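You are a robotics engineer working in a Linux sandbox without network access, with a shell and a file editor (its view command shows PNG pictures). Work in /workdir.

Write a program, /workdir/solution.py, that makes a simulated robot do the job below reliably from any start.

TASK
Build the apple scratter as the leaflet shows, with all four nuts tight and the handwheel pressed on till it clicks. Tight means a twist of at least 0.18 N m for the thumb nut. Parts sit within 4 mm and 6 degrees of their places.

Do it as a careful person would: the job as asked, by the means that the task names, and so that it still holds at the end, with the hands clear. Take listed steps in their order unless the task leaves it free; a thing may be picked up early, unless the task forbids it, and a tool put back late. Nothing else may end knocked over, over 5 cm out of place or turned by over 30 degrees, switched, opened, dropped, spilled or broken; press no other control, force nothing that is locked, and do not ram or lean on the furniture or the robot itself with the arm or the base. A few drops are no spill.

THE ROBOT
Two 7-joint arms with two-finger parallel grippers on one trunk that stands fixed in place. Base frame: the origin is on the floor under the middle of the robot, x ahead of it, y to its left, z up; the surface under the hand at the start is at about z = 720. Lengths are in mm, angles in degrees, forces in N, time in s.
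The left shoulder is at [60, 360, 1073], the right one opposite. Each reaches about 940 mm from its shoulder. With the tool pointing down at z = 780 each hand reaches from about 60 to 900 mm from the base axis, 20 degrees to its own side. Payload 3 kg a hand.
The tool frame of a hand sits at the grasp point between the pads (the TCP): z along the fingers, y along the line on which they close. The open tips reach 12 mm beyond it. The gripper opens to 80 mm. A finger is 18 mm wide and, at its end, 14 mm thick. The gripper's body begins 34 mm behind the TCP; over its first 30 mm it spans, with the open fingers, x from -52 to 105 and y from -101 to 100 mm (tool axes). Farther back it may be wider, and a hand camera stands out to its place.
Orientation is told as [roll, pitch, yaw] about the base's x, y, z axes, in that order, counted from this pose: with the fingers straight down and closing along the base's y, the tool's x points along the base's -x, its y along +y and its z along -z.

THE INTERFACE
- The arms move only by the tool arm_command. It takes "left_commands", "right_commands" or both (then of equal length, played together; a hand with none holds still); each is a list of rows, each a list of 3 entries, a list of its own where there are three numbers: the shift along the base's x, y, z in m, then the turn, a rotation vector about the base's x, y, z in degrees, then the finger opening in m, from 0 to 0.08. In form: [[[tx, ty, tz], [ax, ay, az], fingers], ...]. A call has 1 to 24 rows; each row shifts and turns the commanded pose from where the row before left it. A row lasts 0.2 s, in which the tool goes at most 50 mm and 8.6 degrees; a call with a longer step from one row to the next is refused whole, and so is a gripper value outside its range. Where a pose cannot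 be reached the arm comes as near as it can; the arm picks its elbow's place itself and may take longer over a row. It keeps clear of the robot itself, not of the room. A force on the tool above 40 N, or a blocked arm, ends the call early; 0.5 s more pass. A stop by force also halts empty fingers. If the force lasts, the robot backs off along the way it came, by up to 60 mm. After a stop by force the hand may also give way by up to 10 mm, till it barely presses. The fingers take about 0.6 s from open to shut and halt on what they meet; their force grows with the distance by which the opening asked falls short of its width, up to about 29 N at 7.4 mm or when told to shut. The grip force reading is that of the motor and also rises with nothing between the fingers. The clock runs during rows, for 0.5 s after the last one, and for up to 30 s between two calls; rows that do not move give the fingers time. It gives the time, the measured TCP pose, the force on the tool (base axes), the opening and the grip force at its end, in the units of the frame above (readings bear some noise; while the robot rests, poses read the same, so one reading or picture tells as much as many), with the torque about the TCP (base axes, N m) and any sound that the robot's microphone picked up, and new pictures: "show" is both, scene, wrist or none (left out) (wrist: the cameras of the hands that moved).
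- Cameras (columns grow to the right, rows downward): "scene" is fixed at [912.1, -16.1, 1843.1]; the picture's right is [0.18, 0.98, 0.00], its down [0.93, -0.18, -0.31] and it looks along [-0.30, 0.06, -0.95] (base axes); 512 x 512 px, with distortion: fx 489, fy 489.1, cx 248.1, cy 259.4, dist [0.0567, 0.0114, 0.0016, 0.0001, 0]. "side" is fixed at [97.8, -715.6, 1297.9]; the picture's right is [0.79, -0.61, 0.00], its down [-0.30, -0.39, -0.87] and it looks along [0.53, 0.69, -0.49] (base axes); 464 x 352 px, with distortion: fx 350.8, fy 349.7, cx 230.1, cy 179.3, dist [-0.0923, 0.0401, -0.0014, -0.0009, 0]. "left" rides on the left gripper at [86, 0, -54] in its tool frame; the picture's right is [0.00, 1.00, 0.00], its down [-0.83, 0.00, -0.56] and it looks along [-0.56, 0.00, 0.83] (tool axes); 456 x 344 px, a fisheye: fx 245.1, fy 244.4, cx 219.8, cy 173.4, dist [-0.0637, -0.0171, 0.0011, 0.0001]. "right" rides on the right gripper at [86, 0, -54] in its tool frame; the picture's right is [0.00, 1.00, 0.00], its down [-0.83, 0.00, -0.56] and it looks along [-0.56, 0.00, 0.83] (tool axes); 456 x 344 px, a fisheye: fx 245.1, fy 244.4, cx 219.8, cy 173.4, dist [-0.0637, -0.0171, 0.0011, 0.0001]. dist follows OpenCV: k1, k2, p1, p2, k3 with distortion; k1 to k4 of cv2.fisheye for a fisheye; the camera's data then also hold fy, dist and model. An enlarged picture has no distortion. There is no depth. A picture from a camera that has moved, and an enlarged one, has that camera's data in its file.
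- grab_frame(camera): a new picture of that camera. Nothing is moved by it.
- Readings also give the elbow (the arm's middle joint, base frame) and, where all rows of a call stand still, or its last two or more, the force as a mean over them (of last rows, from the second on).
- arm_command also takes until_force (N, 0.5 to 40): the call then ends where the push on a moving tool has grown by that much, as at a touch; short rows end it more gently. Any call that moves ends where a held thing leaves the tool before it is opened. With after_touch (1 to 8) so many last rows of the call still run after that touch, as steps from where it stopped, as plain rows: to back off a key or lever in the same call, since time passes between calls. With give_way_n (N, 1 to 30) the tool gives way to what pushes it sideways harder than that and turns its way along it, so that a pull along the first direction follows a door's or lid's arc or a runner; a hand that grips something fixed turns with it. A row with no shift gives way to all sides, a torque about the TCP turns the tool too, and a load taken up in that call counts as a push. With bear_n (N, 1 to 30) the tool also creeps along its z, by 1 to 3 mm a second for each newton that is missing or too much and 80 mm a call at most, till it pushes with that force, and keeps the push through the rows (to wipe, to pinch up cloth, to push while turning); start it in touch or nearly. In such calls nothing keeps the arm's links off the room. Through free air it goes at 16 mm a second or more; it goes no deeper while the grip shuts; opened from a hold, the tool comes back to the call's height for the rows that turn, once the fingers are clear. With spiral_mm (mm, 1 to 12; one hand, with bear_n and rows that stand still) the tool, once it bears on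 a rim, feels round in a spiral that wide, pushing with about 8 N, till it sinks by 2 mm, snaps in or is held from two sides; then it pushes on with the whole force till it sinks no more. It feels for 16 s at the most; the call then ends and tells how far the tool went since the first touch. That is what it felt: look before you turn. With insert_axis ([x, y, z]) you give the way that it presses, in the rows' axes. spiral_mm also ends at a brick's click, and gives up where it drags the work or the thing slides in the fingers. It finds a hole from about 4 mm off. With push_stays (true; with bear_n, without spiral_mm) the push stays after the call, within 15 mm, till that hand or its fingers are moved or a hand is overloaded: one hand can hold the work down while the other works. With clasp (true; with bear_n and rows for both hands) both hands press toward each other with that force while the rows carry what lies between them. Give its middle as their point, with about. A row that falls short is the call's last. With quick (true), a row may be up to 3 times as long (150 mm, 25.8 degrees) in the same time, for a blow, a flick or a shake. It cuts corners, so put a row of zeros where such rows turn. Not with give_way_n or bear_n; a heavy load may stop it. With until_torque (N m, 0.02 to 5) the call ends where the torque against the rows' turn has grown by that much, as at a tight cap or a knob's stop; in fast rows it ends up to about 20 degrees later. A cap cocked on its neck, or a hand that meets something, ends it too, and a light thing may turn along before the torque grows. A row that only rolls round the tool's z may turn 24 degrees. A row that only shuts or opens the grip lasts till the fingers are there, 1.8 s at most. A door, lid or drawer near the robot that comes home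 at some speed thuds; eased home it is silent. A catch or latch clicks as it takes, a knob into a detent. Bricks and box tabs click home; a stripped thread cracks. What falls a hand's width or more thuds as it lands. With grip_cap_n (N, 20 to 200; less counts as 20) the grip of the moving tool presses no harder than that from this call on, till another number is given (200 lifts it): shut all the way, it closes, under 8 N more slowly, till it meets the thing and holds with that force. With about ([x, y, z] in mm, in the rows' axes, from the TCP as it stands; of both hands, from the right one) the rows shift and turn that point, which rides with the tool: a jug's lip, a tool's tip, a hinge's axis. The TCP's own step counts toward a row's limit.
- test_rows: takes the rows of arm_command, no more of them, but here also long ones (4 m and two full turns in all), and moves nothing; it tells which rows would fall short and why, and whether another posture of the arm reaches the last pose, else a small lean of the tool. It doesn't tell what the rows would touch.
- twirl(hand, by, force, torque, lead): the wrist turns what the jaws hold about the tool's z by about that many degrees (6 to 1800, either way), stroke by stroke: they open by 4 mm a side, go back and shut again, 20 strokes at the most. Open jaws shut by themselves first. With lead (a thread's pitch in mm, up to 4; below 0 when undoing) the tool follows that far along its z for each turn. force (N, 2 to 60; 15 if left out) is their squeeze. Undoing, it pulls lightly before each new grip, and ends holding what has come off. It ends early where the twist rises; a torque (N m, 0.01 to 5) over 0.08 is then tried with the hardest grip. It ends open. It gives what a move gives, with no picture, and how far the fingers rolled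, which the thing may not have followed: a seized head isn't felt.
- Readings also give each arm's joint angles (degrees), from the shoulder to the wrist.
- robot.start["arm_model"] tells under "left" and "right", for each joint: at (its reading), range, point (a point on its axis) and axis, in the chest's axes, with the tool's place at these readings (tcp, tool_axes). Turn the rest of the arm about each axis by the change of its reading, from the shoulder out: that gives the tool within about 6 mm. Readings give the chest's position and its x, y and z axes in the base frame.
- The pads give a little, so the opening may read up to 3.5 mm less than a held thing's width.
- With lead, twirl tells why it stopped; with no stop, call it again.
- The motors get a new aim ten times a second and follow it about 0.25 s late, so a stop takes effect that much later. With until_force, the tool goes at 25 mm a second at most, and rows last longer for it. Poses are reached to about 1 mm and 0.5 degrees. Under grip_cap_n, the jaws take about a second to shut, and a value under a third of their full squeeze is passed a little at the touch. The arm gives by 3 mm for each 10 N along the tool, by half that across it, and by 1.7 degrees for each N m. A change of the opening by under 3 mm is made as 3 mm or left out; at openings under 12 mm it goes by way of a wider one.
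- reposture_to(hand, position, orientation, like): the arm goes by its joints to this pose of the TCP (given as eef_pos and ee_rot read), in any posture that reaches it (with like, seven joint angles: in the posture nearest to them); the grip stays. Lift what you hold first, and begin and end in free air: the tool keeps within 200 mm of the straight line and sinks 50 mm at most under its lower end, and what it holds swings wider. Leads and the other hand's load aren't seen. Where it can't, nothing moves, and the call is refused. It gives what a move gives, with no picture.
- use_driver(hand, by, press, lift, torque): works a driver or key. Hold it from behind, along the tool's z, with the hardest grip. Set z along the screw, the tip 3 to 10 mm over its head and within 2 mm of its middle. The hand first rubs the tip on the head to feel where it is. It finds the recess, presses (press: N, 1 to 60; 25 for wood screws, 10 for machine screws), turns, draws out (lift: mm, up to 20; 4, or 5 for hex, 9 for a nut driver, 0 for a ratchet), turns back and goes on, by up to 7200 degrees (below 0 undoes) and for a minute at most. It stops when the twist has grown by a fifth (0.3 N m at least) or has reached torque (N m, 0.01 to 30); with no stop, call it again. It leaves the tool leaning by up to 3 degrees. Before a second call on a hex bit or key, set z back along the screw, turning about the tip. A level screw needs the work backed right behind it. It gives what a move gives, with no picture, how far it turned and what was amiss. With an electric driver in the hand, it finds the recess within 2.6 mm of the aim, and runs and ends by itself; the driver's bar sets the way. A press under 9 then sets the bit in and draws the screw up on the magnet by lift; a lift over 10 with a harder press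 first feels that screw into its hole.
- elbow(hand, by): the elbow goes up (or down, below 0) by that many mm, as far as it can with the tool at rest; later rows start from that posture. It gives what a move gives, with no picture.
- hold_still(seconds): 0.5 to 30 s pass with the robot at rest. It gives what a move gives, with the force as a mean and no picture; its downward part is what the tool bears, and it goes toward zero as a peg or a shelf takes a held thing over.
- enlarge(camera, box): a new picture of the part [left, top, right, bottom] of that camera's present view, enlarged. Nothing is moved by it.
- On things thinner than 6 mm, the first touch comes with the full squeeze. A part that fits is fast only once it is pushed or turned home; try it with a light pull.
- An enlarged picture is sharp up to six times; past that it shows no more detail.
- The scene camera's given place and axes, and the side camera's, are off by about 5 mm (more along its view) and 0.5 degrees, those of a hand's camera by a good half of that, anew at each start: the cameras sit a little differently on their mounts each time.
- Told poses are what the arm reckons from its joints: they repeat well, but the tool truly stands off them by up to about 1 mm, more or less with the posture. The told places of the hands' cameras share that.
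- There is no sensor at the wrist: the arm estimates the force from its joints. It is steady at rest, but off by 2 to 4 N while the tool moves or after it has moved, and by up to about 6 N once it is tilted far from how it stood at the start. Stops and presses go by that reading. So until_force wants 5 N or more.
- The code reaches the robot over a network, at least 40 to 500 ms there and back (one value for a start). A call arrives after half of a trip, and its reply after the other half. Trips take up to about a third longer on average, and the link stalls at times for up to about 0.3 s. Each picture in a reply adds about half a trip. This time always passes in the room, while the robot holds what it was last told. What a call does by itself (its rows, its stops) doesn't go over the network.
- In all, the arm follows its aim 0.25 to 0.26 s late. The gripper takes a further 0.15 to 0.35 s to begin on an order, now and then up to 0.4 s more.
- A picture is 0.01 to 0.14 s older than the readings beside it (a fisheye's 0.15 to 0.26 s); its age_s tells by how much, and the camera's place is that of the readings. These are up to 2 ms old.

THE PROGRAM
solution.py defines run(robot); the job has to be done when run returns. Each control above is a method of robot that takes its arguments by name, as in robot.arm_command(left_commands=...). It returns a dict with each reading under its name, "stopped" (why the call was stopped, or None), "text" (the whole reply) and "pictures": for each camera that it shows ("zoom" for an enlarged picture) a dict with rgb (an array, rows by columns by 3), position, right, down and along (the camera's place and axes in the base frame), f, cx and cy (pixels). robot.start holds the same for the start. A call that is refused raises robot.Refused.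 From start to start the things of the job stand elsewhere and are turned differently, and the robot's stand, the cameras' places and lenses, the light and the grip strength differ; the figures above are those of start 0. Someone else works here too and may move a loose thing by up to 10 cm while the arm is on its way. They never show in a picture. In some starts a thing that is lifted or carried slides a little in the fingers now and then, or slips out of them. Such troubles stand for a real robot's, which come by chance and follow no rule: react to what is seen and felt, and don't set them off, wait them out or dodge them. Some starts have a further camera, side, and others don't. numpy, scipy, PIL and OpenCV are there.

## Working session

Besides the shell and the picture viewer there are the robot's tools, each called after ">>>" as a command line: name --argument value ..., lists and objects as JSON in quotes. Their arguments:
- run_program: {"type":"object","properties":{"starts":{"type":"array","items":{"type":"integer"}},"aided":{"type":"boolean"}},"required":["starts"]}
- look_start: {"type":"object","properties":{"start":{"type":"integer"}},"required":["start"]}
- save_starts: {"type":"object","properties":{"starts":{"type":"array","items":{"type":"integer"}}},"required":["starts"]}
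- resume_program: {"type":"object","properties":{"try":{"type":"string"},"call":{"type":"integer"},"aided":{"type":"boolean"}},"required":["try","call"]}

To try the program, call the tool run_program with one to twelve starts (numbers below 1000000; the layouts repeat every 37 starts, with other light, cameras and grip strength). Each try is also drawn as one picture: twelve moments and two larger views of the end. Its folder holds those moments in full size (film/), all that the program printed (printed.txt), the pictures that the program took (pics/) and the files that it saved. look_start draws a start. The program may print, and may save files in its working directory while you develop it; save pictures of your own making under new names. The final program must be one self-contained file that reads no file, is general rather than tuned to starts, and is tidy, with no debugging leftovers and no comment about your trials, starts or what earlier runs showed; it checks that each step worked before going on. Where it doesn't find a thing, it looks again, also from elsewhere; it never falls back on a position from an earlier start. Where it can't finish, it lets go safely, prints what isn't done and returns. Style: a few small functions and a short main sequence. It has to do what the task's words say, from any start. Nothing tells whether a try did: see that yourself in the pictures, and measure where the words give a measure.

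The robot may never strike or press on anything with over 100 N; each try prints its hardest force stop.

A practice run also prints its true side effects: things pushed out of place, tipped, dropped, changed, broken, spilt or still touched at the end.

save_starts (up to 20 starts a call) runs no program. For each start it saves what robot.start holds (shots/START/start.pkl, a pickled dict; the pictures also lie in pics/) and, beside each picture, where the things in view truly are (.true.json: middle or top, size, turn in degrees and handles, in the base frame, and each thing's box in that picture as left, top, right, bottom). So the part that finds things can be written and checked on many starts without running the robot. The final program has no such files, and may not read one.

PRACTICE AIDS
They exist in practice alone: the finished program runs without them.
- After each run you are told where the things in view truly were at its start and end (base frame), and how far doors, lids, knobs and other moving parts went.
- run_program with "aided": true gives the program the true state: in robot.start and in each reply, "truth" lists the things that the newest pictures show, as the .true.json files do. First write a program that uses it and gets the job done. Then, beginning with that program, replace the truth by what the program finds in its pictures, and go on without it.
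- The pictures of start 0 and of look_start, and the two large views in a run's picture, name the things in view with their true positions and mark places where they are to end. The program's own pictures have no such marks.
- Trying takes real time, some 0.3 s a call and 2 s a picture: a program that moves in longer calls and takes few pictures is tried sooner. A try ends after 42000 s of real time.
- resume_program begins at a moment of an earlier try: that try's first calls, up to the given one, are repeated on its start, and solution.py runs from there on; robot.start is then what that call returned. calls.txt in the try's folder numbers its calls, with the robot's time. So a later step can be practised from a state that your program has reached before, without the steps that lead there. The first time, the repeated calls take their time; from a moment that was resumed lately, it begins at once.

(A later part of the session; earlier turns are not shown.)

```bash
cd /workdir; cat dev/h_look.py dev/h_route.py dev/j_main.py
```

```text
# ---------------------------------------------------------------- looking round

TOPS = dict(cheek=120, rail=142, hopper=150)


def withdraw(arm, height=1010):
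    """Backs the hand out the way it came, then lifts it above everything."""
    if arm.way[2] < 1:
        arm.go(pose(*70 * arm.way) @ arm.tool, pace=15)
    arm.way = EZ
    if arm.tool[2, 3] < height:
        arm.must_go(arm.over(arm.tool, height), within=25, pace=30, rest=0)


def park(arm):
    """Takes the hand out of the way; by its joints, where the arm is too cramped to go straight."""
    if arm.off(arm.parking) > 10:
        try:
            withdraw(arm)
            arm.opening = 80
            arm.must_go(arm.parking, within=10, pace=48)
        except Trouble:
            arm.swing(arm.parking)
        arm.straighten()


def alone(arms, arm):
    """Gets the other arm out of this one's way."""
    park(arms[arms[0] is arm])
    withdraw(arm, 0)
    return arm


def views_from(arm, stations):
    withdraw(arm)
    arm.opening, views = 80, []
    for station in stations:
        arm.must_go(arm.over(station @ DOWN, 0), within=40, pace=48, rest=3)
        views.append(arm.look())
        arm.straighten()
    return views


def tour(arms, attempt):
    """Pictures of the whole bench; each attempt looks from other places."""
    yaw, ahead = ((0, 0), (-150, 20), (-70, 50), (70, 50))[attempt % 4]
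    places = (360, 430), (640, 430), (640, 110), (360, 110)
    return [view for arm in arms for view in views_from(alone(arms, arm), [
        pose(x + ahead, arm.side * y, 1080, yaw=arm.side * yaw) for x, y in places])]


def calibrate(arms, base):
    """Both cameras look down on the base from four sides, which tells how they sit on their mounts."""
    views = [view for arm in arms[::-1] for view in views_from(alone(arms, arm), [
        pose(*base[:2, 3], 1010, yaw=arm.side * yaw) for yaw in (80, 0, -80, -160)])]
    item = single('base', base, (3, 3, 0, 0, 0, 3))
    refine(views, [item], (), [arm.mount_error for arm in arms], rounds=(5, 4, 3, 2, 1.5, 1, 0.7))
    return item.where, views


def by_name_plate(arm, base):
    """The base's pose, turned so that the bright name plate lies at -y."""
    for turned in sorted((base, base @ pose(yaw=180)), key=lambda where: abs(carry(where, (0, -190, 0))[0] - 470)):
        views_from(arm, [turned @ pose(0, -190, 290, yaw=90)])
        view = arm.look(carry(turned, [(-82, -105, 0), (82, -105, 20)]))
        patches = (np.stack(np.meshgrid(x, -105, np.r_[7:16]), -1)[0] for x in (np.r_[-36:37], np.r_[-78:-52, 53:79]))
        middle, ends = (view.sample(carry(turned, patch))[..., 1].mean() for patch in patches)
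        if middle + 6 > 1.3 * (ends + 6):
            return turned
        if middle + 6 < 1.15 * (ends + 6):
            return turned @ pose(yaw=180)
    raise Trouble('the name plate was not made out')


def add_loose(bench, part):
    """Notes a part, and the stand that it is in."""
    bench.loose.append(part)
    stand, height = STANDS.get(part.kind), part.pose[2, 3] - TABLE - LOOKS[part.kind].rest[2, 3]
    known = any(other.kind == stand and np.linalg.norm((other.pose - part.pose)[:3, 3]) < 15 for other in bench.fixed)
    if stand and abs(height) < 3 and tilt(part.pose) < 3 and not known:
        bench.fixed.append(Part(stand, part.pose))


def first_survey(arms):
    for attempt in range(4):
        views = tour(arms, attempt)
        for base in find('base', 1, views, []):
            where, close = calibrate(arms, base.pose)
            bench = Bench(by_name_plate(arms[0], where))
            bench.fixed = find('leaflet', 1, views + close, bench.things())
            for kind in LOOKS:
                for part in find(kind, STEPS.count(kind), views + close, bench.things()) if kind in STEPS else ():
                    add_loose(bench, part)
            if bench.missing():
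                survey(arms, bench, attempt + 1)
            return bench
    raise Trouble('the base was not found')


def guesses(bench, kind, views):
    """Where such a part may be: in its seat, or where the colours suggest it in any rest; best first."""
    over = (np.abs(carry(inv(bench.base), on_bench(BENCH, 0))[..., :2]) < (85, 108)).all(-1)
    supports = {0: table_top(views)}
    for top, kinds in ((7, ('hopper', 'dish', 'wheel')), (20, ('base', *STANDS.values()))):
        for part in [part for part in bench.things() if part.kind in kinds and part.pose[2, 3] < TABLE + 45]:
            supports[top] = supports.get(top, False) | (relief(cloud([part]), 24, 0) > 0)
    supports.update({TOPS[other]: over for other, _ in bench.built if other in TOPS})
    upright = LOOKS[kind]
    found = [Guess(0.4, bench.base @ seat @ inv(upright.rest), upright._replace(turns=[0]))
             for seat in bench.free_seats(kind) if kind == STEPS[len(bench.built)] != 'wheel']
    for look, (top, region) in itertools.product(all_looks(kind), supports.items()):
        found += itertools.islice(candidates(kind, look, views, bench.things(), top, region), 1 if top else 6)
    return sorted(found, key=lambda guess: bench.doubt(guess.place[:2, 3]) - guess.score)


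def close_views(arms, kind, place):
    """Enlarged pictures of the place from three sides."""
    arm, size = alone(arms, arms[int(place[1] < 0)]), SHAPES[kind].size + 15
    box, views = place + list(itertools.product((-size, size), (-size, size), (0, size))), []
    for yaw in (70, -40, -150):
        station = pose(*place[:2], 1010, yaw=arm.side * yaw) @ pose(x=-80)
        station[1, 3] = np.clip(station[1, 3], 120 - SIDEWAYS, SIDEWAYS - 120)
        wide, = views_from(arm, [station])
        views.append(arm.look(box))
        views[-1].shares = colour_shares(views[-1], wide)
    return views


def judged(views, kind, item, others):
    """The fit with its match taken in each view apart, as they disagree a little, and cut where the colour is wrong."""
    apart, shares = [single(kind, item.where, (2, 2, 0.3, 0, 0, 0)) for _ in views], [[0]]
    for view, copy in zip(views, apart):
        search([view], copy, others, np.array([3, 3, 0, 0, 0, 0]))
        refine([view], [copy], others)
        skin = carry(copy.where, SHAPES[kind].skin)
        seen = view.clear(skin + unit(view.pose[:3, 3] - skin), others + copy.bodies)
        shares.append(view.sample(skin[None], view.shares[LOOKS[kind].colour])[0][seen])
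    item.match = sum(copy.match * copy.seen for copy in apart) / max(0.6, sum(copy.seen for copy in apart))
    item.match *= min(1, np.concatenate(shares).mean() / 0.4)
    return item


def best_fit(bench, kind, guesses, views):
    """The fit that lies best on the edges: in one of the part's rests, unless another pose is clearly better."""
    others, middle = bench.bodies(), carry(guesses[0].place @ guesses[0].look.rest, SHAPES[kind].centre)
    items = [judged(views, kind, fit_turned(views, kind, guess, others, 8 * (guess.place[2, 3] > TABLE)), others)
             for guess in guesses]
    best = max(items, key=lambda item: item.match)
    for item in fit_tumbled(views, kind, middle, others, best.where) if best.match < 0.72 else ():
        if judged(views, kind, item, others).match > max(best.match, SURE) + 0.07:
            items.append(item)
    return max(items, key=lambda item: item.match)


def note(bench, part):
    """Takes a part that was found for built if it sits in its seat, else for loose."""
    for seat, turn in itertools.product(bench.free_seats(part.kind), SYMMETRIES[part.kind]):
        step = as_step(inv(bench.base @ seat) @ part.pose @ turn)
        nut = part.kind == 'nut'
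        limits = (3, 3, 8.5, 4, 4, 8) if nut else (3, 3, 3, 4, 4, 4)
        if part.kind == STEPS[len(bench.built)] and (np.abs(step) < limits).all():
            bench.built.append((part.kind, seat))
            bench.thread = max(0, step[2] - 1) if nut else None
            return
    add_loose(bench, part)


def recover(arms, bench, kind, views):
    """Looks closely at the likeliest places of a missing part, till it is made out."""
    left = guesses(bench, kind, views)
    for _ in range(3 if left else 0):
        place = left[0].place[:3, 3]
        near = [np.linalg.norm(guess.place[:2, 3] - place[:2]) < 15 + 0.6 * SHAPES[kind].size for guess in left]
        close = close_views(arms, kind, place)
        item = best_fit(bench, kind, list(itertools.compress(left, near)), close)
        left = [guess for guess, used in zip(left, near) if not used]
        where = faced(close, item.where, bench.bodies()) if kind == 'cheek' else nearest_rest(kind, item.where)
        part = Part(kind, where)
        ousted = [other for other in bench.things() if overlap(part, other)]
        if item.match > SURE + 0.2 * bool(ousted) and all(
                other in bench.loose and LOOKS[other.kind].colour != LOOKS[kind].colour for other in ousted):
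            bench.loose, bench.in_vain = [other for other in bench.loose if other not in ousted], []
            return note(bench, part)
        bench.in_vain.append(place[:2])
        if not left:
            return


def survey(arms, bench, attempt):
    """Looks the bench over anew, and from elsewhere too while something is missing."""
    views = []
    for more in range(2):
        views += tour(arms, attempt + more)
        scratter = bench.scratter(FLAT)
        search(views, scratter, [], np.array([12, 12, 0, 0, 0, 4]), 1.5)
        refine(views, [scratter], rounds=(2, 1))
        bench.stand(scratter.pose)
        for kind in bench.missing():
            recover(arms, bench, kind, views)
        if not bench.missing():
            return


# ---------------------------------------------------------------- ways across the bench

def cells(points):
    return tuple(((points[:, :2] - BENCH[0, 0]) / CELL).round().astype(int).clip(0, np.array(BENCH.shape[:2]) - 1).T)


def relief(points, reach, floor):
    """For each place of the bench, the height of the highest point within reach of it."""
    heights = np.full(BENCH.shape[:2], floor, np.float32)
    np.maximum.at(heights, cells(points), points[:, 2])
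    return cv2.dilate(heights, cv2.getStructuringElement(cv2.MORPH_ELLIPSE, (2 * round(reach / CELL) + 1,) * 2))


class Router:
    """Finds ways on which a load stays low, and over bare table where it can, so that a slip does little harm."""

    def __init__(self, arm, bench):
        points, load = cloud(bench.things()), arm.load
        self.arm, self.pace = arm, 20 if load else 40
        self.near, self.far = (relief(points, reach, TABLE + (0 if load else 100)) for reach in (24, 80))
        self.load = thinned(carry(load.grip, load.shape.skin)) if load else np.zeros((1, 3))
        self.bulk = np.vstack([self.load] + [thinned(carry(at, shape.skin)) for shape, at in gripper(80)])

    def least_height(self, tool):
        """The height of the tool at which the load, the hand and the arm pass over everything."""
        bulk = carry(tool, self.bulk)
        axes = np.vstack([np.linspace(a, b, 4) for a, b, _ in limbs(tool, self.arm.posture(tool))])
        lacking = np.r_[self.near[cells(bulk)] + 24 - bulk[:, 2], self.far[cells(axes)] + 75 - axes[:, 2]]
        return tool[2, 3] + lacking.max()

    def route(self, start, goal, via=None, upright=False):
        """The risk of the way by that place, and its poses. Joints that would have to race count as a risk too."""
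        line = self.arm.path(start, goal, self.pace, via, upright)
        poses = [start] + [self.arm.over(tool, 0) for tool in line[:-1]] + [goal]
        heights = maximum_filter1d([self.least_height(tool) for tool in poses], 3, mode='nearest')
        if not self.arm.load:
            heights = np.maximum(heights, np.linspace(start[2, 3], goal[2, 3], len(poses)))
        heights = grey_closing(np.r_[start[2, 3], heights, goal[2, 3]], 7, mode='nearest')
        heights[1], heights[-2] = heights[:2].max(), heights[-2:].max()
        poses = [raised(tool, height - tool[2, 3]) for tool, height in zip(poses, heights[1:])]
        loads = [carry(tool, self.load) for tool in poses]
        risks = [40 + load[:, 2].min() - TABLE + 4 * min(120, self.near[cells(load)].max() - TABLE) for load in loads]
        risks = np.add(risks, [2 * tilt(tool @ self.arm.load.grip) if self.arm.load else 0 for tool in poses])
        steps = np.abs(np.diff(heights)) / self.pace
        joints = np.array([self.arm.posture(tool).joints for tool in poses])
        racing = (np.abs(np.diff(joints, axis=0)).max(1) - 15).clip(0).sum()
        return risks @ (1 + (steps[:-1] + steps[1:]) / 2) + 200 * racing, poses

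    def best(self, start, goal):
        a, b = start[:2, 3], goal[:2, 3]
        leaning = max(start[2, 2], goal[2, 2]) > -0.9
        vias = [via for via in VIAS if (self.arm.load or leaning) and self.arm.side * via[1] > -200
                and np.linalg.norm(via - self.arm.shoulder[:2]) < 780
                and np.linalg.norm(via - a) + np.linalg.norm(via - b) < np.linalg.norm(a - b) + 260]
        routes = (self.route(start, goal, via, upright) for via in [None] + vias for upright in {False, leaning})
        return min(routes, key=lambda option: option[0])[1]


VIAS = np.array(list(itertools.product(range(330, 800, 65), range(-520, 521, 65))), float)


def travel(arm, bench, goal):
    """Takes the hand to the goal, which it comes down to from above."""
    router = Router(arm, bench)
    poses = router.best(arm.tool, goal)
    for first in range(0, len(poses), 12):
        arm.must_go(*poses[first:first + 12], within=60, pace=router.pace, rest=0)
        arm.straighten()
    arm.must_go(poses[-1], goal, pace=router.pace, rest=3)


# ---------------------------------------------------------------- the job

def carry_out(arms, bench, move):
    arm, kind = alone(arms, move.arm), move.part.kind
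    if move.hold is None:
        return drag(bench, move)
    if kind == 'hopper' and move.seat is not None:  # once in the hand it will hide the scratter
        travel(arm, bench, raised(move.goal, 26) @ move.hold.pose)
        size_up(arm, bench)
    pick(bench, move)
    if kind == 'wheel' and move.part.pose[2, 2] < 0:
        return hand_over(arms, bench, arm)
    if move.seat is None:
        return lay_down(arm, bench, move.goal)
    insert(arm, bench, move.seat)
    if kind == 'nut':
        start_nut(arm, bench, move.seat)
    elif kind == 'wheel':
        press_wheel(arms, arm, bench)
        leave(arm)
    else:
        leave(arm)
        confirm(arm, bench, kind, move.seat)
    bench.built.append((kind, move.seat))


def build(arms, bench):
    for _ in range(3 * len(STEPS)):
        if bench.thread is not None:
            tighten(arms, bench)
        elif len(bench.built) < len(STEPS):
            carry_out(arms, bench, next_move(arms, bench))


def put_back(arm, bench):
    """Puts what the hand still holds back where it came from, or else down where it is."""
    try:
        check_grip(arm)
        withdraw(arm, 0)
        lay_down(arm, bench, arm.load.home)
    finally:
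        if arm.load:
            arm.go(raised(arm.tool, TABLE - arm.tool[2, 3]), pace=5, until_force=8)
            release(arm)


def clear_hands(arms, bench):
    for arm in sorted(arms, key=lambda arm: arm.load is not None):
        with contextlib.suppress(Trouble, arm.link.robot.Refused):
            if arm.load:
                put_back(arm, bench)
        with contextlib.suppress(Trouble, arm.link.robot.Refused):
            park(arm)


def run(robot):
    link, bench = Link(robot), None
    arms, done, stalls = [Arm(link, name) for name in HANDS], 0, 0
    while done < len(STEPS) and stalls < 15:
        try:
            if bench:
                survey(arms, bench, stalls)
            bench = bench or first_survey(arms)
            build(arms, bench)
        except (Trouble, robot.Refused) as trouble:
            print('Trouble:', trouble)
            if bench:
                bench.mishap = max(arms, key=lambda arm: arm.off(arm.parking)).tool[:2, 3]
        clear_hands(arms, bench)
        stalls += 1
        if bench and bench.thread is not None:
            bench.built.pop()
            bench.thread = None
        if bench and len(bench.built) > done:
            done, stalls = len(bench.built), 0
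    print('Not done: ' + ', '.join(STEPS[done:]) if STEPS[done:] else 'The scratter is built.')
```

```bash
cd /workdir; cat dev/i_act.py
```

```text
# ---------------------------------------------------------------- taking and placing parts

# How far from its seat a part first meets the scratter.
ENTRY = dict(dish=5, cheek=141, bush=26, board=60, drum=36, rail=41, hopper=19, nut=11, wheel=20.5)
THREAD_TOP, PITCH, TIGHT = 7.3, 1.25, 0.3
# Where a load may have slid to along the pads, how far round there it is sought, and how much better it has to match.
SLIDES = [((0, 0), (0, 0), 0), ((0, 0), (7, 9), 0.02), ((0, 0), (14, 24), 0.08)]
SLIDES += [(place, (9, 9), 0.1) for place in ((0, 17), (-17, 0), (17, 0), (-15, 15), (15, 15))]
# How far aside and turned a part is offered at each attempt.
ATTEMPTS = ((0, 0, 0), (0, 0, 0), (0.7, 0, 0), (-0.7, 0, 0.35), (0, 0.7, 0), (0, -0.7, -0.35))


class Load:
    """A part in the fingers: its pose in the tool's frame, the gap that it leaves, and where it came from."""

    def __init__(self, kind, grip, gap, home):
        self.kind, self.shape, self.grip, self.gap, self.home = kind, SHAPES[kind], grip, gap, home


def sight(arm, part, others):
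    """Measures from close by where the part lies. Small parts look much alike in all rests, so they must match well."""
    view, size = arm.look(carry(part.pose, part.shape.corners)), part.shape.size
    turns = part.kind != 'nut' or abs(part.pose[2, 2]) < 0.9
    item = single(part.kind, part.pose, (3, 3, 0.3, 0, 0, 3 * turns))
    search([view], item, others, np.array([6, 6, 0, 0, 0, min(12, 300 / size) * turns]))
    item.guess = item.pose
    refine([view], [item], others)
    if item.match < (0.65 if size < 30 and tilt(part.pose) < 1 else SURE):
        raise Trouble(f'the {part.kind} is not where it was')
    part.pose = item.where


def check_grip(arm):
    if arm.opening or abs(arm.read('finger_gap') - arm.load.gap) > min(3.5, arm.load.gap / 2):
        kind, arm.load = arm.load.kind, None
        raise Trouble(f'the {kind} is not in the fingers')


def feel(arm, others):
    """Measures how the load lies in the fingers; tells by how much it has slid."""
    check_grip(arm)
    load, tool = arm.load, arm.tool
    view = arm.look(carry(tool @ load.grip, load.shape.corners))
    best = None
    for (x, z), (shift, turn), margin in SLIDES:
        item = Item([(load.shape, load.grip)], tool @ pose(x, 0, z), (2, 1, 2, 0.5, 3, 0.7))
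        search([view], item, others, np.array([shift, 0, 0.8 * shift, 0, turn, 0]), max(1, shift / 7))
        item.guess = item.pose
        refine([view], [item], others, rounds=(2, 1, 0.5))
        if best is None or item.match > best.match + margin and item.seen > 0.4 * best.seen:
            best = item
        if best.seen < 0.02:
            return 0
    if best.match < SURE:
        raise Trouble(f'the {load.kind} has turned in the fingers')
    load.grip = inv(tool) @ best.pose @ load.grip
    return np.abs(as_step(inv(tool) @ best.pose)).max()


def back_off(arm, distance, **options):
    arm.must_go(pose(*distance * arm.way) @ arm.tool, **options)


def descend(arm, tool):
    """Comes to the pose, feeling for anything in the way; tells whether it got there."""
    before = pose(*22 * arm.way) @ tool
    for _ in range(2):
        if not arm.go(before, until_force=8):
            arm.settle(before, 0.5)
            if not arm.go(tool, pace=4, rest=2, until_force=7) or arm.off(tool) < 2.5:
                return True
        back_off(arm, 8)
    return False


def reach_for(bench, move, opening):
    """Brings the hand before the part and looks at it; tells the tool's pose at the part as it lies now."""
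    arm, part = move.arm, move.part
    grasp, arm.opening = inv(part.pose) @ move.tool, opening
    arm.failed.append(move.tool)
    travel(arm, bench, pose(*70 * approach(move.tool)) @ move.tool)
    arm.way = approach(move.tool)
    bench.loose.remove(part)
    sight(arm, part, bench.bodies())
    return part.pose @ grasp


def step_back(arm, bench, kind, where):
    """Draws back from a part that was left there, and looks how it lies."""
    arm.way, part = approach(arm.tool), Part(kind, settled(SHAPES[kind], where))
    back_off(arm, 70, pace=20, rest=3)
    arm.way = EZ
    sight(arm, part, bench.bodies())
    bench.loose.append(part)


def drag(bench, move):
    arm, part = move.arm, move.part
    shift = move.goal @ inv(part.pose)
    tool = reach_for(bench, move, 0)
    arm.go(raised(tool, 14), until_force=8)
    if not arm.go(raised(tool, -7), pace=2, until_force=5) or arm.off(tool) > 8:
        raise Trouble(f'the fingertips do not get at the {part.kind}')
    arm.go(shift @ arm.tool, pace=6, bear_n=12 if part.shape.size > 30 else 7)
    where = shift @ part.pose
    step_back(arm, bench, part.kind, raised(where, TABLE - carry(where, part.shape.corners)[:, 2].min()))
    arm.failed.pop()


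def pick(bench, move, giver=None):
    """Takes the part up, or out of the giver's hand."""
    arm, part, hold = move.arm, move.part, move.hold
    tool = reach_for(bench, move, hold.opening)
    if not (arm.reaches(tool) and descend(arm, tool)):
        raise Trouble(f'the hand does not get at the {part.kind}')
    if hold.creep:
        arm.fingers(hold.width + 4.2)
        arm.go(tool @ pose(x=hold.creep), pace=2, rest=2)
    gap = arm.fingers(0)
    if not hold.width - min(9, 0.7 * hold.width) < gap < hold.width + 3:
        arm.fingers(hold.opening)
        raise Trouble(f'the fingers missed the {part.kind}')
    arm.failed.pop()
    where, arm.way = tool @ inv(hold.pose), EZ
    arm.load = Load(part.kind, inv(arm.tool) @ where, gap, move.goal if giver else where)
    if giver:
        giver.way = -giver.tool[:3, 2]
        leave(giver)
        park(giver)
    back_off(arm, 25, pace=8, rest=3)
    feel(arm, bench.bodies())
    if np.linalg.norm((inv(arm.load.grip) - hold.pose)[:3, 3]) > 12:
        raise Trouble(f'the {part.kind} has slid too far in the fingers')


def release(arm):
    arm.fingers(min(80, arm.load.gap + 13))
    arm.load = None


def lay_down(arm, bench, where):
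    """Puts the load on the table, or back into its stand."""
    load = arm.load
    travel(arm, bench, raised(where, 32) @ inv(load.grip))
    feel(arm, bench.bodies())
    arm.settle(raised(where, 22) @ inv(load.grip), 0.6)
    if not arm.go(raised(where, 4) @ inv(load.grip), pace=4, rest=0, until_force=6):
        arm.go(raised(where, -2) @ inv(load.grip), pace=1, until_force=6)
    release(arm)
    step_back(arm, bench, load.kind, where)


def hand_over(arms, bench, giver):
    """Rights the handwheel: the hand that has it by a spoke shows its hub to the other, which lays it down."""
    shown = pose(410, 0, 1005, yaw=90 * giver.side) @ pose(pitch=68.5) @ ON_CRANK
    travel(giver, bench, shown @ inv(giver.load.grip))
    feel(giver, bench.bodies())
    points, wheel = cloud(bench.things()), Part('wheel', giver.tool @ giver.load.grip)
    bench.loose.append(wheel)
    move = take(arms[arms[0] is giver], wheel, Hold((0, 0, 25), 180, 40, 26), points)
    move = laid_out(arms, bench, move._replace(goal=giver.load.home), bench)[1]
    pick(bench, move, giver)
    lay_down(move.arm, bench, move.goal)


def over_seat(arm, bench, seat, height):
    """The tool's pose that holds the load so far out of its seat."""
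    return pose(*height * bench.way(arm.load.kind)) @ bench.base @ seat @ inv(arm.load.grip)


def off_seat(arm, bench, seat):
    return (arm.tool @ arm.load.grip - bench.base @ seat)[:3, 3] @ bench.way(arm.load.kind)


def size_up(arm, bench, held=(), widely=True):
    """Measures where the scratter stands, in one picture with what the hand holds."""
    view, scratter = arm.look(), bench.scratter()
    if widely:
        search([view], scratter, bench.around() + [item.bodies[0] for item in held], np.array([6, 6, 0, 0, 0, 2]), 1.0)
        scratter.guess = scratter.pose
    refine([view], [scratter, *held], bench.around(), rounds=(2, 1, 0.6))
    if scratter.match < SURE:
        raise Trouble('the scratter is not where it was')
    bench.stand(scratter.pose)


def aim(arm, bench, seat, height, widely=False):
    """Holds the load before its seat and measures both."""
    arm.settle(over_seat(arm, bench, seat, height))
    held = Item([(arm.load.shape, arm.load.grip)], arm.tool, (0.7, 0.3, 0.7, 0.1, 1, 0.3))
    size_up(arm, bench, [held], widely)
    arm.load.grip = inv(arm.tool) @ held.pose @ arm.load.grip


def feel_for_rod(arm, bench, seat):
    """Feels round for the rods; tells whether the load sank onto them. The scratter may be drawn along by that."""
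    height = off_seat(arm, bench, seat)
    arm.send([arm.tool] * 4, bear_n=8, spiral_mm=3)
    drawn = (arm.tool @ arm.load.grip - bench.base @ seat)[:2, 3]
    sunk = off_seat(arm, bench, seat) < max(height - 3, THREAD_TOP + 2)
    if sunk and np.linalg.norm(drawn) > 1.5:
        bench.stand(pose(*drawn) @ bench.base)
        size_up(arm, bench, [Item([(arm.load.shape, arm.load.grip)], arm.tool, np.zeros(6))], arm.load.kind != 'hopper')
    return sunk


def insert(arm, bench, seat):
    """Takes the load into its seat; where it lands on a rim, tries again a little aside or feels for the hole."""
    kind, others = arm.load.kind, bench.bodies()
    entry, end = ENTRY[kind], dict(nut=THREAD_TOP, wheel=4, drum=1.2).get(kind, 0)
    travel(arm, bench, over_seat(arm, bench, seat, entry + (55 if kind == 'wheel' else 20)))
    arm.way = bench.way(kind)
    feel(arm, others)
    aim(arm, bench, seat, entry + 15, kind != 'hopper')
    for attempt, (x, y, yaw) in enumerate(ATTEMPTS):
        aim(arm, bench, seat, entry + 5)
        aim(arm, bench, seat, entry + 5)
        target = seat @ pose(x, y, yaw=yaw)
        arm.settle(over_seat(arm, bench, target, entry + 3))
        stopped = arm.go(over_seat(arm, bench, target, entry - 4), pace=2, rest=2, until_force=6)
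        on_rods = kind == 'nut' or stopped and attempt % 2 and kind in ('cheek', 'rail', 'hopper')
        if on_rods and off_seat(arm, bench, seat) > end + 2:
            stopped = not feel_for_rod(arm, bench, seat)
        if not stopped and kind != 'nut' and feel(arm, others) < 2:
            arm.go(pose(*(end - 3 - off_seat(arm, bench, seat)) * arm.way) @ arm.tool, pace=5, until_force=8)
        feel(arm, others)
        if off_seat(arm, bench, seat) < end + 2:
            return
        back_off(arm, entry + 5 - off_seat(arm, bench, seat), until_force=15)
        feel(arm, others)
    raise Trouble(f'the {kind} does not go in')


def leave(arm):
    """Lets go of the fitted part and draws back."""
    release(arm)
    back_off(arm, 70, pace=15, rest=3)
    arm.way = EZ


def confirm(arm, bench, kind, seat):
    """Looks whether the part sits in its place."""
    scratter, item = bench.scratter(), single(kind, bench.base @ seat, (2, 2, 2, 1, 1, 1))
    refine([arm.look()], [scratter, item], bench.around(), rounds=(2, 1, 0.6))
    step = as_step(inv(scratter.pose @ seat) @ item.where)
    if item.match < 0.7 * SURE or np.linalg.norm(step[:3]) > 3.8 or np.linalg.norm(step[3:]) > 5:
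        raise Trouble(f'the {kind} does not sit in its place')


# ---------------------------------------------------------------- nuts and handwheel

def on_nut(bench, seat, height, yaw):
    """The tool's pose on a nut that is so high above its seat; at yaw 0 the camera is on the outer side."""
    return bench.base @ pose(*seat[:2, 3], seat[2, 3] + height + 23, yaw=yaw - 90 * np.sign(seat[1, 3])) @ DOWN


def window(arm, bench, seat):
    """The yaws from which and to which the hand can turn the nut, clear of the funnel."""
    yaws = [yaw for yaw in range(45, -46, -5) if freedom(arm, on_nut(bench, seat, 0, yaw)) > 1.5]
    return (yaws[0], yaws[-1]) if yaws else (0, 0)


def start_nut(arm, bench, seat):
    """Turns the held nut onto the first thread and lets go of it."""
    now = as_step(inv(on_nut(bench, seat, 0, 0)) @ arm.tool)[5]
    turn = max(0, -window(arm, bench, seat)[1] - now)
    arm.go(arm.tool @ pose(yaw=turn))
    release(arm)
    bench.thread = THREAD_TOP - PITCH * turn / 360


def nut_height(arm, bench, seat, expected):
    """Measures where the scratter stands, and how high the nut stands above its seat."""
    view = arm.look(carry(bench.base @ seat, list(itertools.product((-26, 26), (-26, 26), (-16, 32)))))
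    rest = Bench(bench.base, bench.built[:-1]).scratter((1.5, 1.5, 0.5, 0.05, 0.05, 0.3))
    refine([view], [rest], [(SHAPES['nut'], bench.base @ raised(seat, expected))], rounds=(2, 1, 0.5))
    nut = single('nut', rest.pose @ raised(seat, expected), (0.4, 0.4, 2, 0, 0, 0))
    search([view], nut, rest.bodies, np.array([0.5, 0.5, 4, 0, 0, 0]), 0.5)
    nut.guess = nut.pose
    refine([view], [nut], rest.bodies)
    if nut.match < SURE:
        raise Trouble('the nut is not on its rod')
    bench.stand(rest.pose)
    return (nut.where - rest.pose @ seat)[2, 3]


def strokes(sweep):
    """Rows that grip the nut, turn it, let go, turn back and follow it down."""
    zero, turns = [0, 0, 0], [[0, 0, sweep / 4]] * 4
    return ([[zero, zero, 0]] + [[zero, np.negative(turn).tolist(), 0] for turn in turns] + [[zero, zero, 0.034]]
            + [[zero, turn, 0.034] for turn in turns] + [[[0, 0, -PITCH * sweep / 360e3], zero, 0.034]])


def run_down(arm, bench, seat, first, last):
    """Turns the nut down by quick strokes till it is nearly home."""
    for turn in itertools.count():
        arm.settle(on_nut(bench, seat, bench.thread, first), 1.0)
        if turn % 4 == 0:
            nut_height(arm, bench, seat, bench.thread)
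        count = min(2, int((bench.thread - 0.4) / (PITCH * (first - last) / 360)))
        if count < 1:
            return
        arm.link.call('arm_command', **{arm.name + '_commands': strokes(first - last) * count})
        bench.thread -= count * PITCH * (first - last) / 360


def twist(arm, bench, seat, first, last):
    """Twists the nut with the hardest grip; tells whether it withstood the torque and is down on the hopper."""
    arm.settle(on_nut(bench, seat, 0, first), 1.0)
    reply = arm.link.call('twirl', hand=arm.name, by=min(60, first - last), lead=PITCH, force=60, torque=TIGHT)
    if reply['stopped'] and 'torque asked for' not in reply['stopped']:
        arm.fingers(arm.opening)
        raise Trouble(f'the nut could not be twisted: {reply["stopped"]}')
    arm.settle(on_nut(bench, seat, 0, first), 1.0)
    return nut_height(arm, bench, seat, 0) < 2 and bool(reply['stopped'])


def tighten(arms, bench):
    """Runs the last nut down and twists it tight. The torque is only estimated, so it has to be felt twice running."""
    seat = bench.built[-1][1]
    arm = alone(arms, max(arms, key=lambda arm: np.subtract(*window(arm, bench, seat)) + 35 * (arm.tool[2, 3] < 950)))
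    first, last = window(arm, bench, seat)
    arm.opening = 34
    if np.linalg.norm((arm.tool - on_nut(bench, seat, bench.thread, 0))[:3, 3]) > 10:
        travel(arm, bench, on_nut(bench, seat, 40, first))
        arm.must_go(on_nut(bench, seat, bench.thread, first), until_force=8)
    run_down(arm, bench, seat, first, last)
    twists = (twist(arm, bench, seat, first, last) for _ in range(40))
    if not any(map(all, itertools.pairwise(twists))):
        raise Trouble('the nut does not get tight')
    arm.must_go(raised(arm.tool, 40), pace=15)
    bench.thread = None


def back_up(arm, bench):
    """Sets the open fingertips against the cheek opposite the handwheel."""
    points, way = cloud(bench.things()), -bench.base[:3, 0]
    tools = [bench.base @ pose(-70, 0, 110, pitch=-lean) @ pose(z=12, yaw=yaw) @ DOWN
             for lean in (60, 50, 70, 40) for yaw in (0, 180)]
    tool = max(tools, key=lambda tool: room(arm, pose(*20 * way) @ tool, 40, points))
    arm.opening = 40
    travel(arm, bench, pose(*50 * way) @ tool)
    arm.way = way
    arm.must_go(pose(*16 * way) @ tool, pace=10, rest=2)
    arm.go(pose(*2 * way) @ tool, pace=2, until_force=5)


def close_in(arms, distance):
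    """Moves both hands toward what lies between them; the one that only backs it goes less far."""
    rows = {arm.name + '_commands': arm.rows([pose(*-distance * (1 if arm.load else 0.65) * arm.way) @ arm.tool] * 4)
            for arm in arms}
    return arms[0].link.call('arm_command', **rows)['stopped']


def press_wheel(arms, arm, bench):
    """Presses the wheel on against the other hand, a little harder each time, till it clicks."""
    other, link, depth = arms[arms[0] is arm], arm.link, 0
    link.sounds = ''
    back_up(other, bench)
    while 'snap' not in link.sounds and depth < 40 and abs(np.dot(arm.read('force'), arm.way)) < 36:
        depth += 1.5
        if close_in(arms, 1.5):
            depth = 0
            break
    close_in(arms, -depth - 2)
    withdraw(other)
    if 'snap' not in link.sounds:
        raise Trouble('the handwheel did not click')
```

```bash
cd /workdir; cat dev/d_edge.py dev/f_arm.py
```

```text
# ---------------------------------------------------------------- fitting shapes to pictures

class Item:
    """Shapes fixed in one frame whose pose is fitted; spread tells how far its six freedoms may go from the guess."""

    def __init__(self, members, where, spread):
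        self.members, self.pose, self.guess = members, where.copy(), where.copy()
        self.spread = np.array(spread, float)
        self.match = self.seen = 0.0

    @property
    def bodies(self):
        return [(shape, self.pose @ at) for shape, at in self.members]

    @property
    def where(self):
        return self.bodies[0][1]


def single(kind, where, spread):
    """One part, in a level frame at its middle."""
    frame = pose(*carry(where, SHAPES[kind].centre))
    return Item([(SHAPES[kind], inv(frame) @ where)], frame, spread)


class View:
    """A picture with its lens, and the camera's pose corrected by the mount's error."""

    def __init__(self, picture, mount_error=None, gap=None):
        self.lens = {k: v for k, v in picture.items() if k != 'rgb'}
        self.rgb = cv2.GaussianBlur(np.float32(picture['rgb']), (0, 0), 0.7)
        self.told = np.eye(4)
        self.told[:3] = np.column_stack([picture[k] for k in ('right', 'down', 'along', 'position')])
        self.told[:3, :3] = Rotation.from_matrix(self.told[:3, :3]).as_matrix()
        self.mount_error = mount_error or Item([], np.eye(4), np.zeros(6))
        self.tool, self.shares = self.told @ inv(MOUNT), None
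        self.own = [] if gap is None else [(shape, self.tool @ at) for shape, at in gripper(gap, HAND_OUTLINE)]

    @property
    def pose(self):
        return self.told @ self.mount_error.pose

    def project(self, points):
        x, y, z = np.moveaxis(carry(inv(self.pose), points), -1, 0)
        lens, z_ahead = self.lens, np.maximum(z, 1e-3)
        if lens.get('model') == 'fisheye':
            r = np.hypot(x, y) + 1e-9
            angle = np.minimum(np.arctan2(r, z), 1.4)
            bent = angle * np.polyval(np.r_[lens['dist'][::-1], 1], angle ** 2)
            a, b = bent * x / r, bent * y / r
        else:
            a, b = np.clip(x / z_ahead, -3, 3), np.clip(y / z_ahead, -3, 3)
            if 'dist' in lens:
                k1, k2, p1, p2, k3 = lens['dist']
                r2 = a * a + b * b
                g = 1 + r2 * (k1 + r2 * (k2 + r2 * k3))
                a, b = a * g + 2 * p1 * a * b + p2 * (r2 + 2 * a * a), b * g + p1 * (r2 + 2 * b * b) + 2 * p2 * a * b
        return np.float32(np.stack([lens['f'] * a + lens['cx'], lens.get('fy', lens['f']) * b + lens['cy']], -1))

    def shows(self, points, margin=3):
        pixels = self.project(points)
        inside = ((pixels > margin) & (pixels < np.array(self.rgb.shape[1::-1]) - 1 - margin)).all(-1)
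        ahead = unit(points - self.pose[:3, 3]) @ self.pose[:3, 2]
        return inside & (ahead > 0.55)

    def clear(self, points, bodies):
        """Which points are in the picture with none of the bodies in front of them."""
        good = self.shows(points)
        for shape, where in self.own + list(bodies):
            back = inv(where)
            good[good] = ~shape.blocks(carry(back, points[good]), carry(back, self.pose[:3, 3]))
        return good

    def sample(self, points, image=None):
        """The picture's values at a two-dimensional array of points."""
        pixels = self.project(points)
        return cv2.remap(self.rgb if image is None else image, pixels[..., 0], pixels[..., 1], cv2.INTER_LINEAR,
                         borderMode=cv2.BORDER_REPLICATE)


def outline(view, shape, where, bodies):
    """The shape's edge points that the view shows, their directions and the directions across them."""
    rows = shape.rows
    p, t, a, b, radius = rows[:, :3], rows[:, 3:6], rows[:, 6:9], rows[:, 9:12], rows[:, 12:]
    sight = unit(carry(inv(where), view.pose[:3, 3]) - p)
    across = np.cross(t, sight)
    steep = np.linalg.norm(across, axis=1) > 0.25
    across = unit(across) * np.where((across * (a + b)).sum(1) < 0, -1, 1)[:, None]
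    facing = np.sort([(a * sight).sum(1), (b * sight).sum(1)], axis=0)
    crease = facing[0] > 0
    out = np.where(crease[:, None], unit(a + b), across)
    p = p + radius * (out - a - b)
    keep = steep & ((facing[1] > 0.05) & ~(crease & (facing[0] < 0.12)) | ~a.any(1))
    keep[keep] = view.clear(carry(where, (p + (0.25 + 0.6 * radius * a.any(1)[:, None]) * out)[keep]), bodies)
    turn = where[:3, :3].T
    return carry(where, p[keep]), t[keep] @ turn, across[keep] @ turn


class Edges:
    """The edges that a picture shows across each point of an item's outline, within reach."""

    def __init__(self, view, item, bodies, reach):
        self.view, self.item = view, item
        self.points, along, self.across = map(np.vstack, zip(*(outline(view, *b, bodies) for b in item.bodies)))
        self.count = len(self.points)
        if not self.count:
            return
        self.pixel = np.median(np.linalg.norm(self.points - view.pose[:3, 3], axis=1)) / view.lens['f']
        self.pixel = max(self.pixel, 0.2)
        self.step = 0.6 * self.pixel
        half = int(reach / self.step) + 6
        self.offsets = np.arange(-half, half + 1) * self.step
        line = self.points[:, None] + self.offsets[:, None] * self.across[:, None]
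        colour = sum(view.sample(line + k * self.pixel * along[:, None]) for k in (-1.5, 0, 1.5)) / 3
        slope = cv2.Sobel(cv2.GaussianBlur(colour, (7, 1), 1.0), cv2.CV_32F, 1, 0, ksize=1)
        slope = np.sqrt((slope ** 2).sum(2) + 3 * slope.var(2) * 3)
        left, mid, right = slope[:, :-2], slope[:, 1:-1], slope[:, 2:]
        contrast = (mid / (cv2.blur(colour.mean(2), (9, 1))[:, 1:-1] + 30)) ** 2
        self.strength = np.where((mid > left) & (mid >= right), contrast / (contrast + 0.05 ** 2), 0)
        self.strength[:, :2] = self.strength[:, -2:] = 0
        shift = 0.5 * (right - left) / np.maximum(2 * mid - left - right, 1e-6)
        self.places = self.offsets[1:-1] + shift.clip(-0.5, 0.5) * self.step

    def rates(self, frame):
        """How fast each point moves across its edge as the given frame is nudged."""
        p, m = carry(inv(frame), self.points), self.across @ frame[:3, :3]
        return np.c_[m, np.radians(np.cross(p, m))]

    def nearest(self, offsets, width):
        """For each point the best edge near the given offset, and how good it is."""
        worth = self.strength * np.exp(-0.5 * ((self.places - offsets[:, None]) / width) ** 2)
        index = np.arange(self.count), worth.argmax(1)
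        return self.places[index], worth[index]

    def agreement(self, steps, width):
        """How well the outline would lie on edges after each of these steps of the item."""
        reach = int(2.5 * width / self.step) + 1
        soft = np.max([np.roll(self.strength, k, 1) * np.exp(-0.5 * (k * self.step / width) ** 2)
                       for k in range(-reach, reach + 1)], axis=0)
        soft -= soft.mean(1, keepdims=True)
        soft[:, [0, -1]] = 0
        some = np.arange(0, self.count, 1 + self.count // 250)
        index = np.float32(self.rates(self.item.pose)[some] / self.step) @ np.float32(steps.T) + soft.shape[1] / 2
        index = index.astype(np.int32).clip(0, soft.shape[1] - 1)
        return np.take_along_axis(soft[some], index, 1).mean(0) * self.count


def gather(views, items, others, reach):
    bodies = [b for item in items for b in item.bodies] + list(others)
    found = (Edges(view, item, bodies, reach) for view in views for item in items)
    return [e for e in found if e.count]


def search(views, item, others, ranges, grain=0.7):
    """Moves the item to the best pose within ranges (mm and degrees): on a grid, or at random if all six are open."""
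    arm = np.r_[1, 1, 1, [np.radians(max(shape.size for shape, _ in item.members))] * 3]
    axes = [np.linspace(-r, r, 1 + 2 * int(np.ceil(r * k / grain))) for r, k in zip(ranges, arm)]
    steps = (np.random.default_rng(0).triangular(-1, 0, 1, (20000, 6)) * ranges if ranges.all()
             else np.stack(np.meshgrid(*axes), -1).reshape(-1, 6))
    sets = gather(views, [item], others, np.linalg.norm(ranges * arm) + 1)
    if sets:
        score = sum(e.agreement(steps, max(0.7 * grain, e.pixel)) for e in sets)
        item.pose = item.pose @ nudge(steps[score.argmax()])


def refine(views, items, others=(), mounts=(), rounds=(1.0, 0.5)):
    """Fits the items' poses, and the given mounts' errors, so that the outlines lie on the pictures' edges."""
    unknown = list(items) + list(mounts)
    sets = []
    for width in rounds:
        sets = gather(views, items, others, 3 * width + 0.5)
        rates = [np.hstack([e.rates(u.pose) if u is e.item else
                            -e.rates(e.view.pose) if u is e.view.mount_error else np.zeros((e.count, 6))
                            for u in unknown]) for e in sets]
        firm = np.concatenate([1 / (u.spread + 1e-3) ** 2 for u in unknown])
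        home = np.concatenate([as_step(inv(u.pose) @ u.guess) for u in unknown])
        step = np.zeros(len(firm))
        for narrow in (1, 1, 0.8, 0.7, 0.6, 0.6):
            matrix, vector = np.diag(firm), firm * home
            for e, rate in zip(sets, rates):
                place, worth = e.nearest(rate @ step, max(width * narrow, 0.9 * e.pixel))
                weighted = rate.T * worth / (0.5 + 1.5 * e.pixel) ** 2
                matrix, vector = matrix + weighted @ rate, vector + weighted @ place
            step = np.linalg.solve(matrix, vector)
        for u, part in zip(unknown, step.reshape(-1, 6)):
            u.pose = u.pose @ nudge(part)
    for item in items:
        worth = [e.nearest(rate @ step, max(0.4, e.pixel))[1] for e, rate in zip(sets, rates) if e.item is item]
        item.seen = sum(map(len, worth)) / sum(len(shape.rows) for shape, _ in item.members)
        item.match = np.concatenate(worth).mean() if worth else 0.0


# ---------------------------------------------------------------- the arms

Posture = collections.namedtuple('Posture', 'wrist elbow inward joints')
SHAKE = np.outer((1, -0.75, 0.5, -0.3, 0.15, 0, 0), (1.2, 1.2, 0, 0.4, 0.4, 0.7))


def split(tool):
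    """A tool pose as its place, its lean from straight down (a level rotation vector) and its yaw."""
    axis = cross(-EZ, tool[:3, 2])
    lean = unit(axis) * np.degrees(np.arccos(np.clip(-tool[2, 2], -1, 1)))
    return np.r_[tool[:3, 3], lean[:2], heading(inv(nudge(np.r_[0, 0, 0, lean])) @ tool @ DOWN)]


def join(v):
    return nudge(np.r_[v[:5], 0]) @ pose(yaw=v[5]) @ DOWN


class Link:
    """The robot and its latest readings."""

    def __init__(self, robot):
        self.robot, self.readings, self.sounds = robot, dict(robot.start), ''

    def call(self, name, **arguments):
        reply = getattr(self.robot, name)(**arguments)
        self.readings.update(reply)
        self.sounds += str(reply.get('heard') or '')
        return reply


class Arm:
    def __init__(self, link, name):
        self.link, self.name = link, name
        self.side = 1 if name == 'left' else -1
        model = link.robot.start['arm_model'][name]
        self.shoulder = np.add(model['point'][0], link.robot.start['chest position'])
        self.parking = pose(400, 480 * self.side, 1080) @ DOWN
        self.lens = link.robot.start['pictures'][name]
        self.mount_error = Item([], np.eye(4), (3, 3, 3, 0.4, 0.4, 0.4))
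        self.opening, self.shifts, self.failed = 80.0, [], []
        self.load, self.way = None, EZ

    def read(self, what):
        return self.link.readings[f'{self.name}_{what}']

    @property
    def tool(self):
        return pose(*self.read('eef_pos'), *self.read('ee_rot')) @ DOWN

    def posture(self, tool):
        """Where the wrist and the elbow would be with the elbow up, and the joint angles for that."""
        axis = tool[:3, 2]
        hub = tool[:3, 3] - 207 * axis
        forearm, across = unit(hub - self.shoulder - 200 * EZ), unit(cross(EZ, hub - self.shoulder))
        for _ in range(4):
            back, plain = forearm @ axis * axis - forearm, cross(across, axis)
            back = unit((-back if back @ plain < 0 and forearm @ axis > 0.9 else back) + 0.01 * plain)
            wrist = hub + 88 * back
            span, way = np.linalg.norm(wrist - self.shoulder), unit(wrist - self.shoulder)
            out, across = min(327, (span ** 2 + 327 ** 2 - 393 ** 2) / (2 * span)), unit(cross(EZ, way))
            elbow = self.shoulder + out * way + np.sqrt(max(0, 327 ** 2 - out ** 2)) * cross(way, across)
            forearm = unit(wrist - elbow + 0.214 * cross(across, wrist - elbow))
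        hinge, upper = cross(axis, back), angle(EZ, elbow - self.shoulder, across) - 14.6
        return Posture(wrist, elbow, -self.side * hinge, np.array([
            -self.side * self.bearing(wrist), upper, 0, angle(EZ, forearm, across) % 360 - upper,
            -self.side * angle(across, hinge, forearm), angle(forearm, axis, hinge),
            (self.side * angle(tool[:3, 0], back, axis) + 225) % 360 - 225]))

    def bearing(self, point):
        return np.degrees(np.arctan2(*(point[:2] - self.shoulder[:2])[::-1]))

    def over(self, tool, height):
        """The pose raised to at least that height, and shifted where the wrist would be too near or too far."""
        tool = raised(tool, max(0, height - tool[2, 3]))
        *out, up = self.posture(tool).wrist - self.shoulder
        radius = np.linalg.norm(out)
        return pose(*(np.clip(radius, 270, np.sqrt(712 ** 2 - up ** 2)) / radius - 1) * np.array(out)) @ tool

    def straighten(self):
        """Brings the elbow back over the arm, as it drifts aside. The hand swings, so a long way is gone aloft."""
        for _ in range(3):
            if abs(self.read('joint angles')[2]) < 8:
                return
            if np.abs(self.posture(self.tool).joints - self.read('joint angles')).max() > 36:
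                self.must_go(self.over(self.tool, 1040), within=np.inf, pace=30, rest=0)
            with contextlib.suppress(self.link.robot.Refused):
                self.swing(self.tool)

    def swing(self, tool):
        """Goes to the pose by the joints, with the elbow up."""
        turn = Rotation.from_matrix((tool @ DOWN)[:3, :3]).as_euler('xyz', degrees=True)
        self.link.call('reposture_to', hand=self.name, position=tool[:3, 3].tolist(), orientation=turn.tolist(),
                       like=self.posture(tool).joints.tolist())

    def wound(self, tool):
        """The tool's pose split up, with the yaw counted within the last joint's range."""
        v = split(tool)
        near = self.bearing(v) + self.side * self.posture(tool).joints[6]
        v[5] = near + (v[5] - near + 180) % 360 - 180
        return v

    def path(self, start, goal, pace=40.0, via=None, upright=False):
        """Steps from one pose to the other; the tool turns evenly. It may go round by a place, and be upright there."""
        a, b = self.wound(start), self.wound(goal)
        corner = (a + b) / 2
        corner[:2] = corner[:2] if via is None else via
        first, second = (np.linalg.norm(end[:3] - corner[:3]) + 3 * upright * np.hypot(*end[3:5]) + 1e-6
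                         for end in (a, b))
        share = first / (first + second)
        corner[3:] = (a[3:] + share * (b - a)[3:]) * [not upright, not upright, 1]
        turn = np.hypot(*(a - corner)[3:5]) + np.hypot(*(b - corner)[3:5]) + abs(b[5] - a[5])
        n = int(np.ceil(max((first + second) / pace, turn / 8, 1) - 1e-3))
        shares = np.arange(1, n + 1) / n if n < 3 else np.r_[(np.arange(n) + 0.5) / n, 1]
        return [join(v) for v in np.transpose([np.interp(shares, (0, share, 1), ends) for ends in zip(a, corner, b)])]

    def rows(self, poses):
        poses = [self.tool] + list(poses)
        return [[((b[:3, 3] - a[:3, 3]) / 1000).tolist(), as_step(b @ inv(a))[3:].tolist(), self.opening / 1000]
                for a, b in zip(poses, poses[1:])]

    def send(self, poses, **options):
        """Runs through the poses; tells why the arm stopped early, if it did."""
        rows = self.rows(poses)
        for first in range(0, len(rows), 24):
            reply = self.link.call('arm_command', **{self.name + '_commands': rows[first:first + 24]}, **options)
            if reply['stopped']:
                return reply['stopped']
        return None

    def go(self, *goals, pace=40.0, rest=1, **options):
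        poses = [self.tool]
        for goal in goals:
            poses += self.path(poses[-1], goal, pace)
        return self.send(poses[1:] + poses[-1:] * rest, **options)

    def off(self, goal):
        return np.abs(as_step(inv(goal) @ self.tool)).max()

    def must_go(self, *goals, within=4, **options):
        for route in (goals, goals[-1:]):
            stopped = self.go(*route, **options)
            if stopped:
                raise Trouble(f'the {self.name} hand was stopped: {stopped}')
            if self.off(goals[-1]) < within:
                return
        raise Trouble(f'the {self.name} hand falls short')

    def reaches(self, *goals):
        reply = self.link.call('test_rows', **{self.name + '_commands': self.rows(goals)})
        return 'every row is in reach' in reply['text']

    def settle(self, goal, within=0.35, tries=4):
        """Brings the tool to the goal closely; a fading shake frees the joints from their friction."""
        for _ in range(tries):
            error = as_step(inv(goal) @ self.tool)
            if np.abs(error[:3]).max() < within and np.abs(error[3:]).max() < 0.6 * within:
                return
            if self.send(self.path(self.tool, goal, 10) + [goal @ nudge(step) for step in SHAKE]):
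                break
        if self.off(goal) > 1.5:
            raise Trouble(f'the {self.name} hand falls short')

    def fingers(self, opening, **options):
        self.opening = opening
        self.send([self.tool] * 3, **options)
        return self.read('finger_gap')

    def view(self, picture):
        """The told places of camera and tool differ by a steady shift, which is taken off the camera's."""
        self.shifts.append(View(picture).tool[:3, 3] - self.tool[:3, 3])
        place = picture['position'] - np.median(self.shifts, axis=0)
        return View({**picture, 'position': place}, self.mount_error, self.read('finger_gap'))

    def look(self, points=None):
        """A picture of the hand's camera; enlarged around the points, if they leave room for that."""
        if points is None:
            return self.view(self.link.call('grab_frame', camera=self.name)['pictures'][self.name])
        camera = self.tool @ MOUNT
        wide = View({**self.lens, **dict(zip(('right', 'down', 'along', 'position'), camera[:3].T))}, self.mount_error)
        pixels, size = wide.project(points), np.array(wide.rgb.shape[1::-1])
        low, high = pixels.min(0).clip(0, size), pixels.max(0).clip(0, size)
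        half = max((high - low).max() / 2 + 6, 38)
        if half > size[1] / 2:
            return self.look()
        middle = np.clip((low + high) / 2, half, size - half)
        box = np.r_[middle - half, middle + half].astype(int).tolist()
        return self.view(self.link.call('enlarge', camera=self.name, box=box)['pictures']['zoom'])
```

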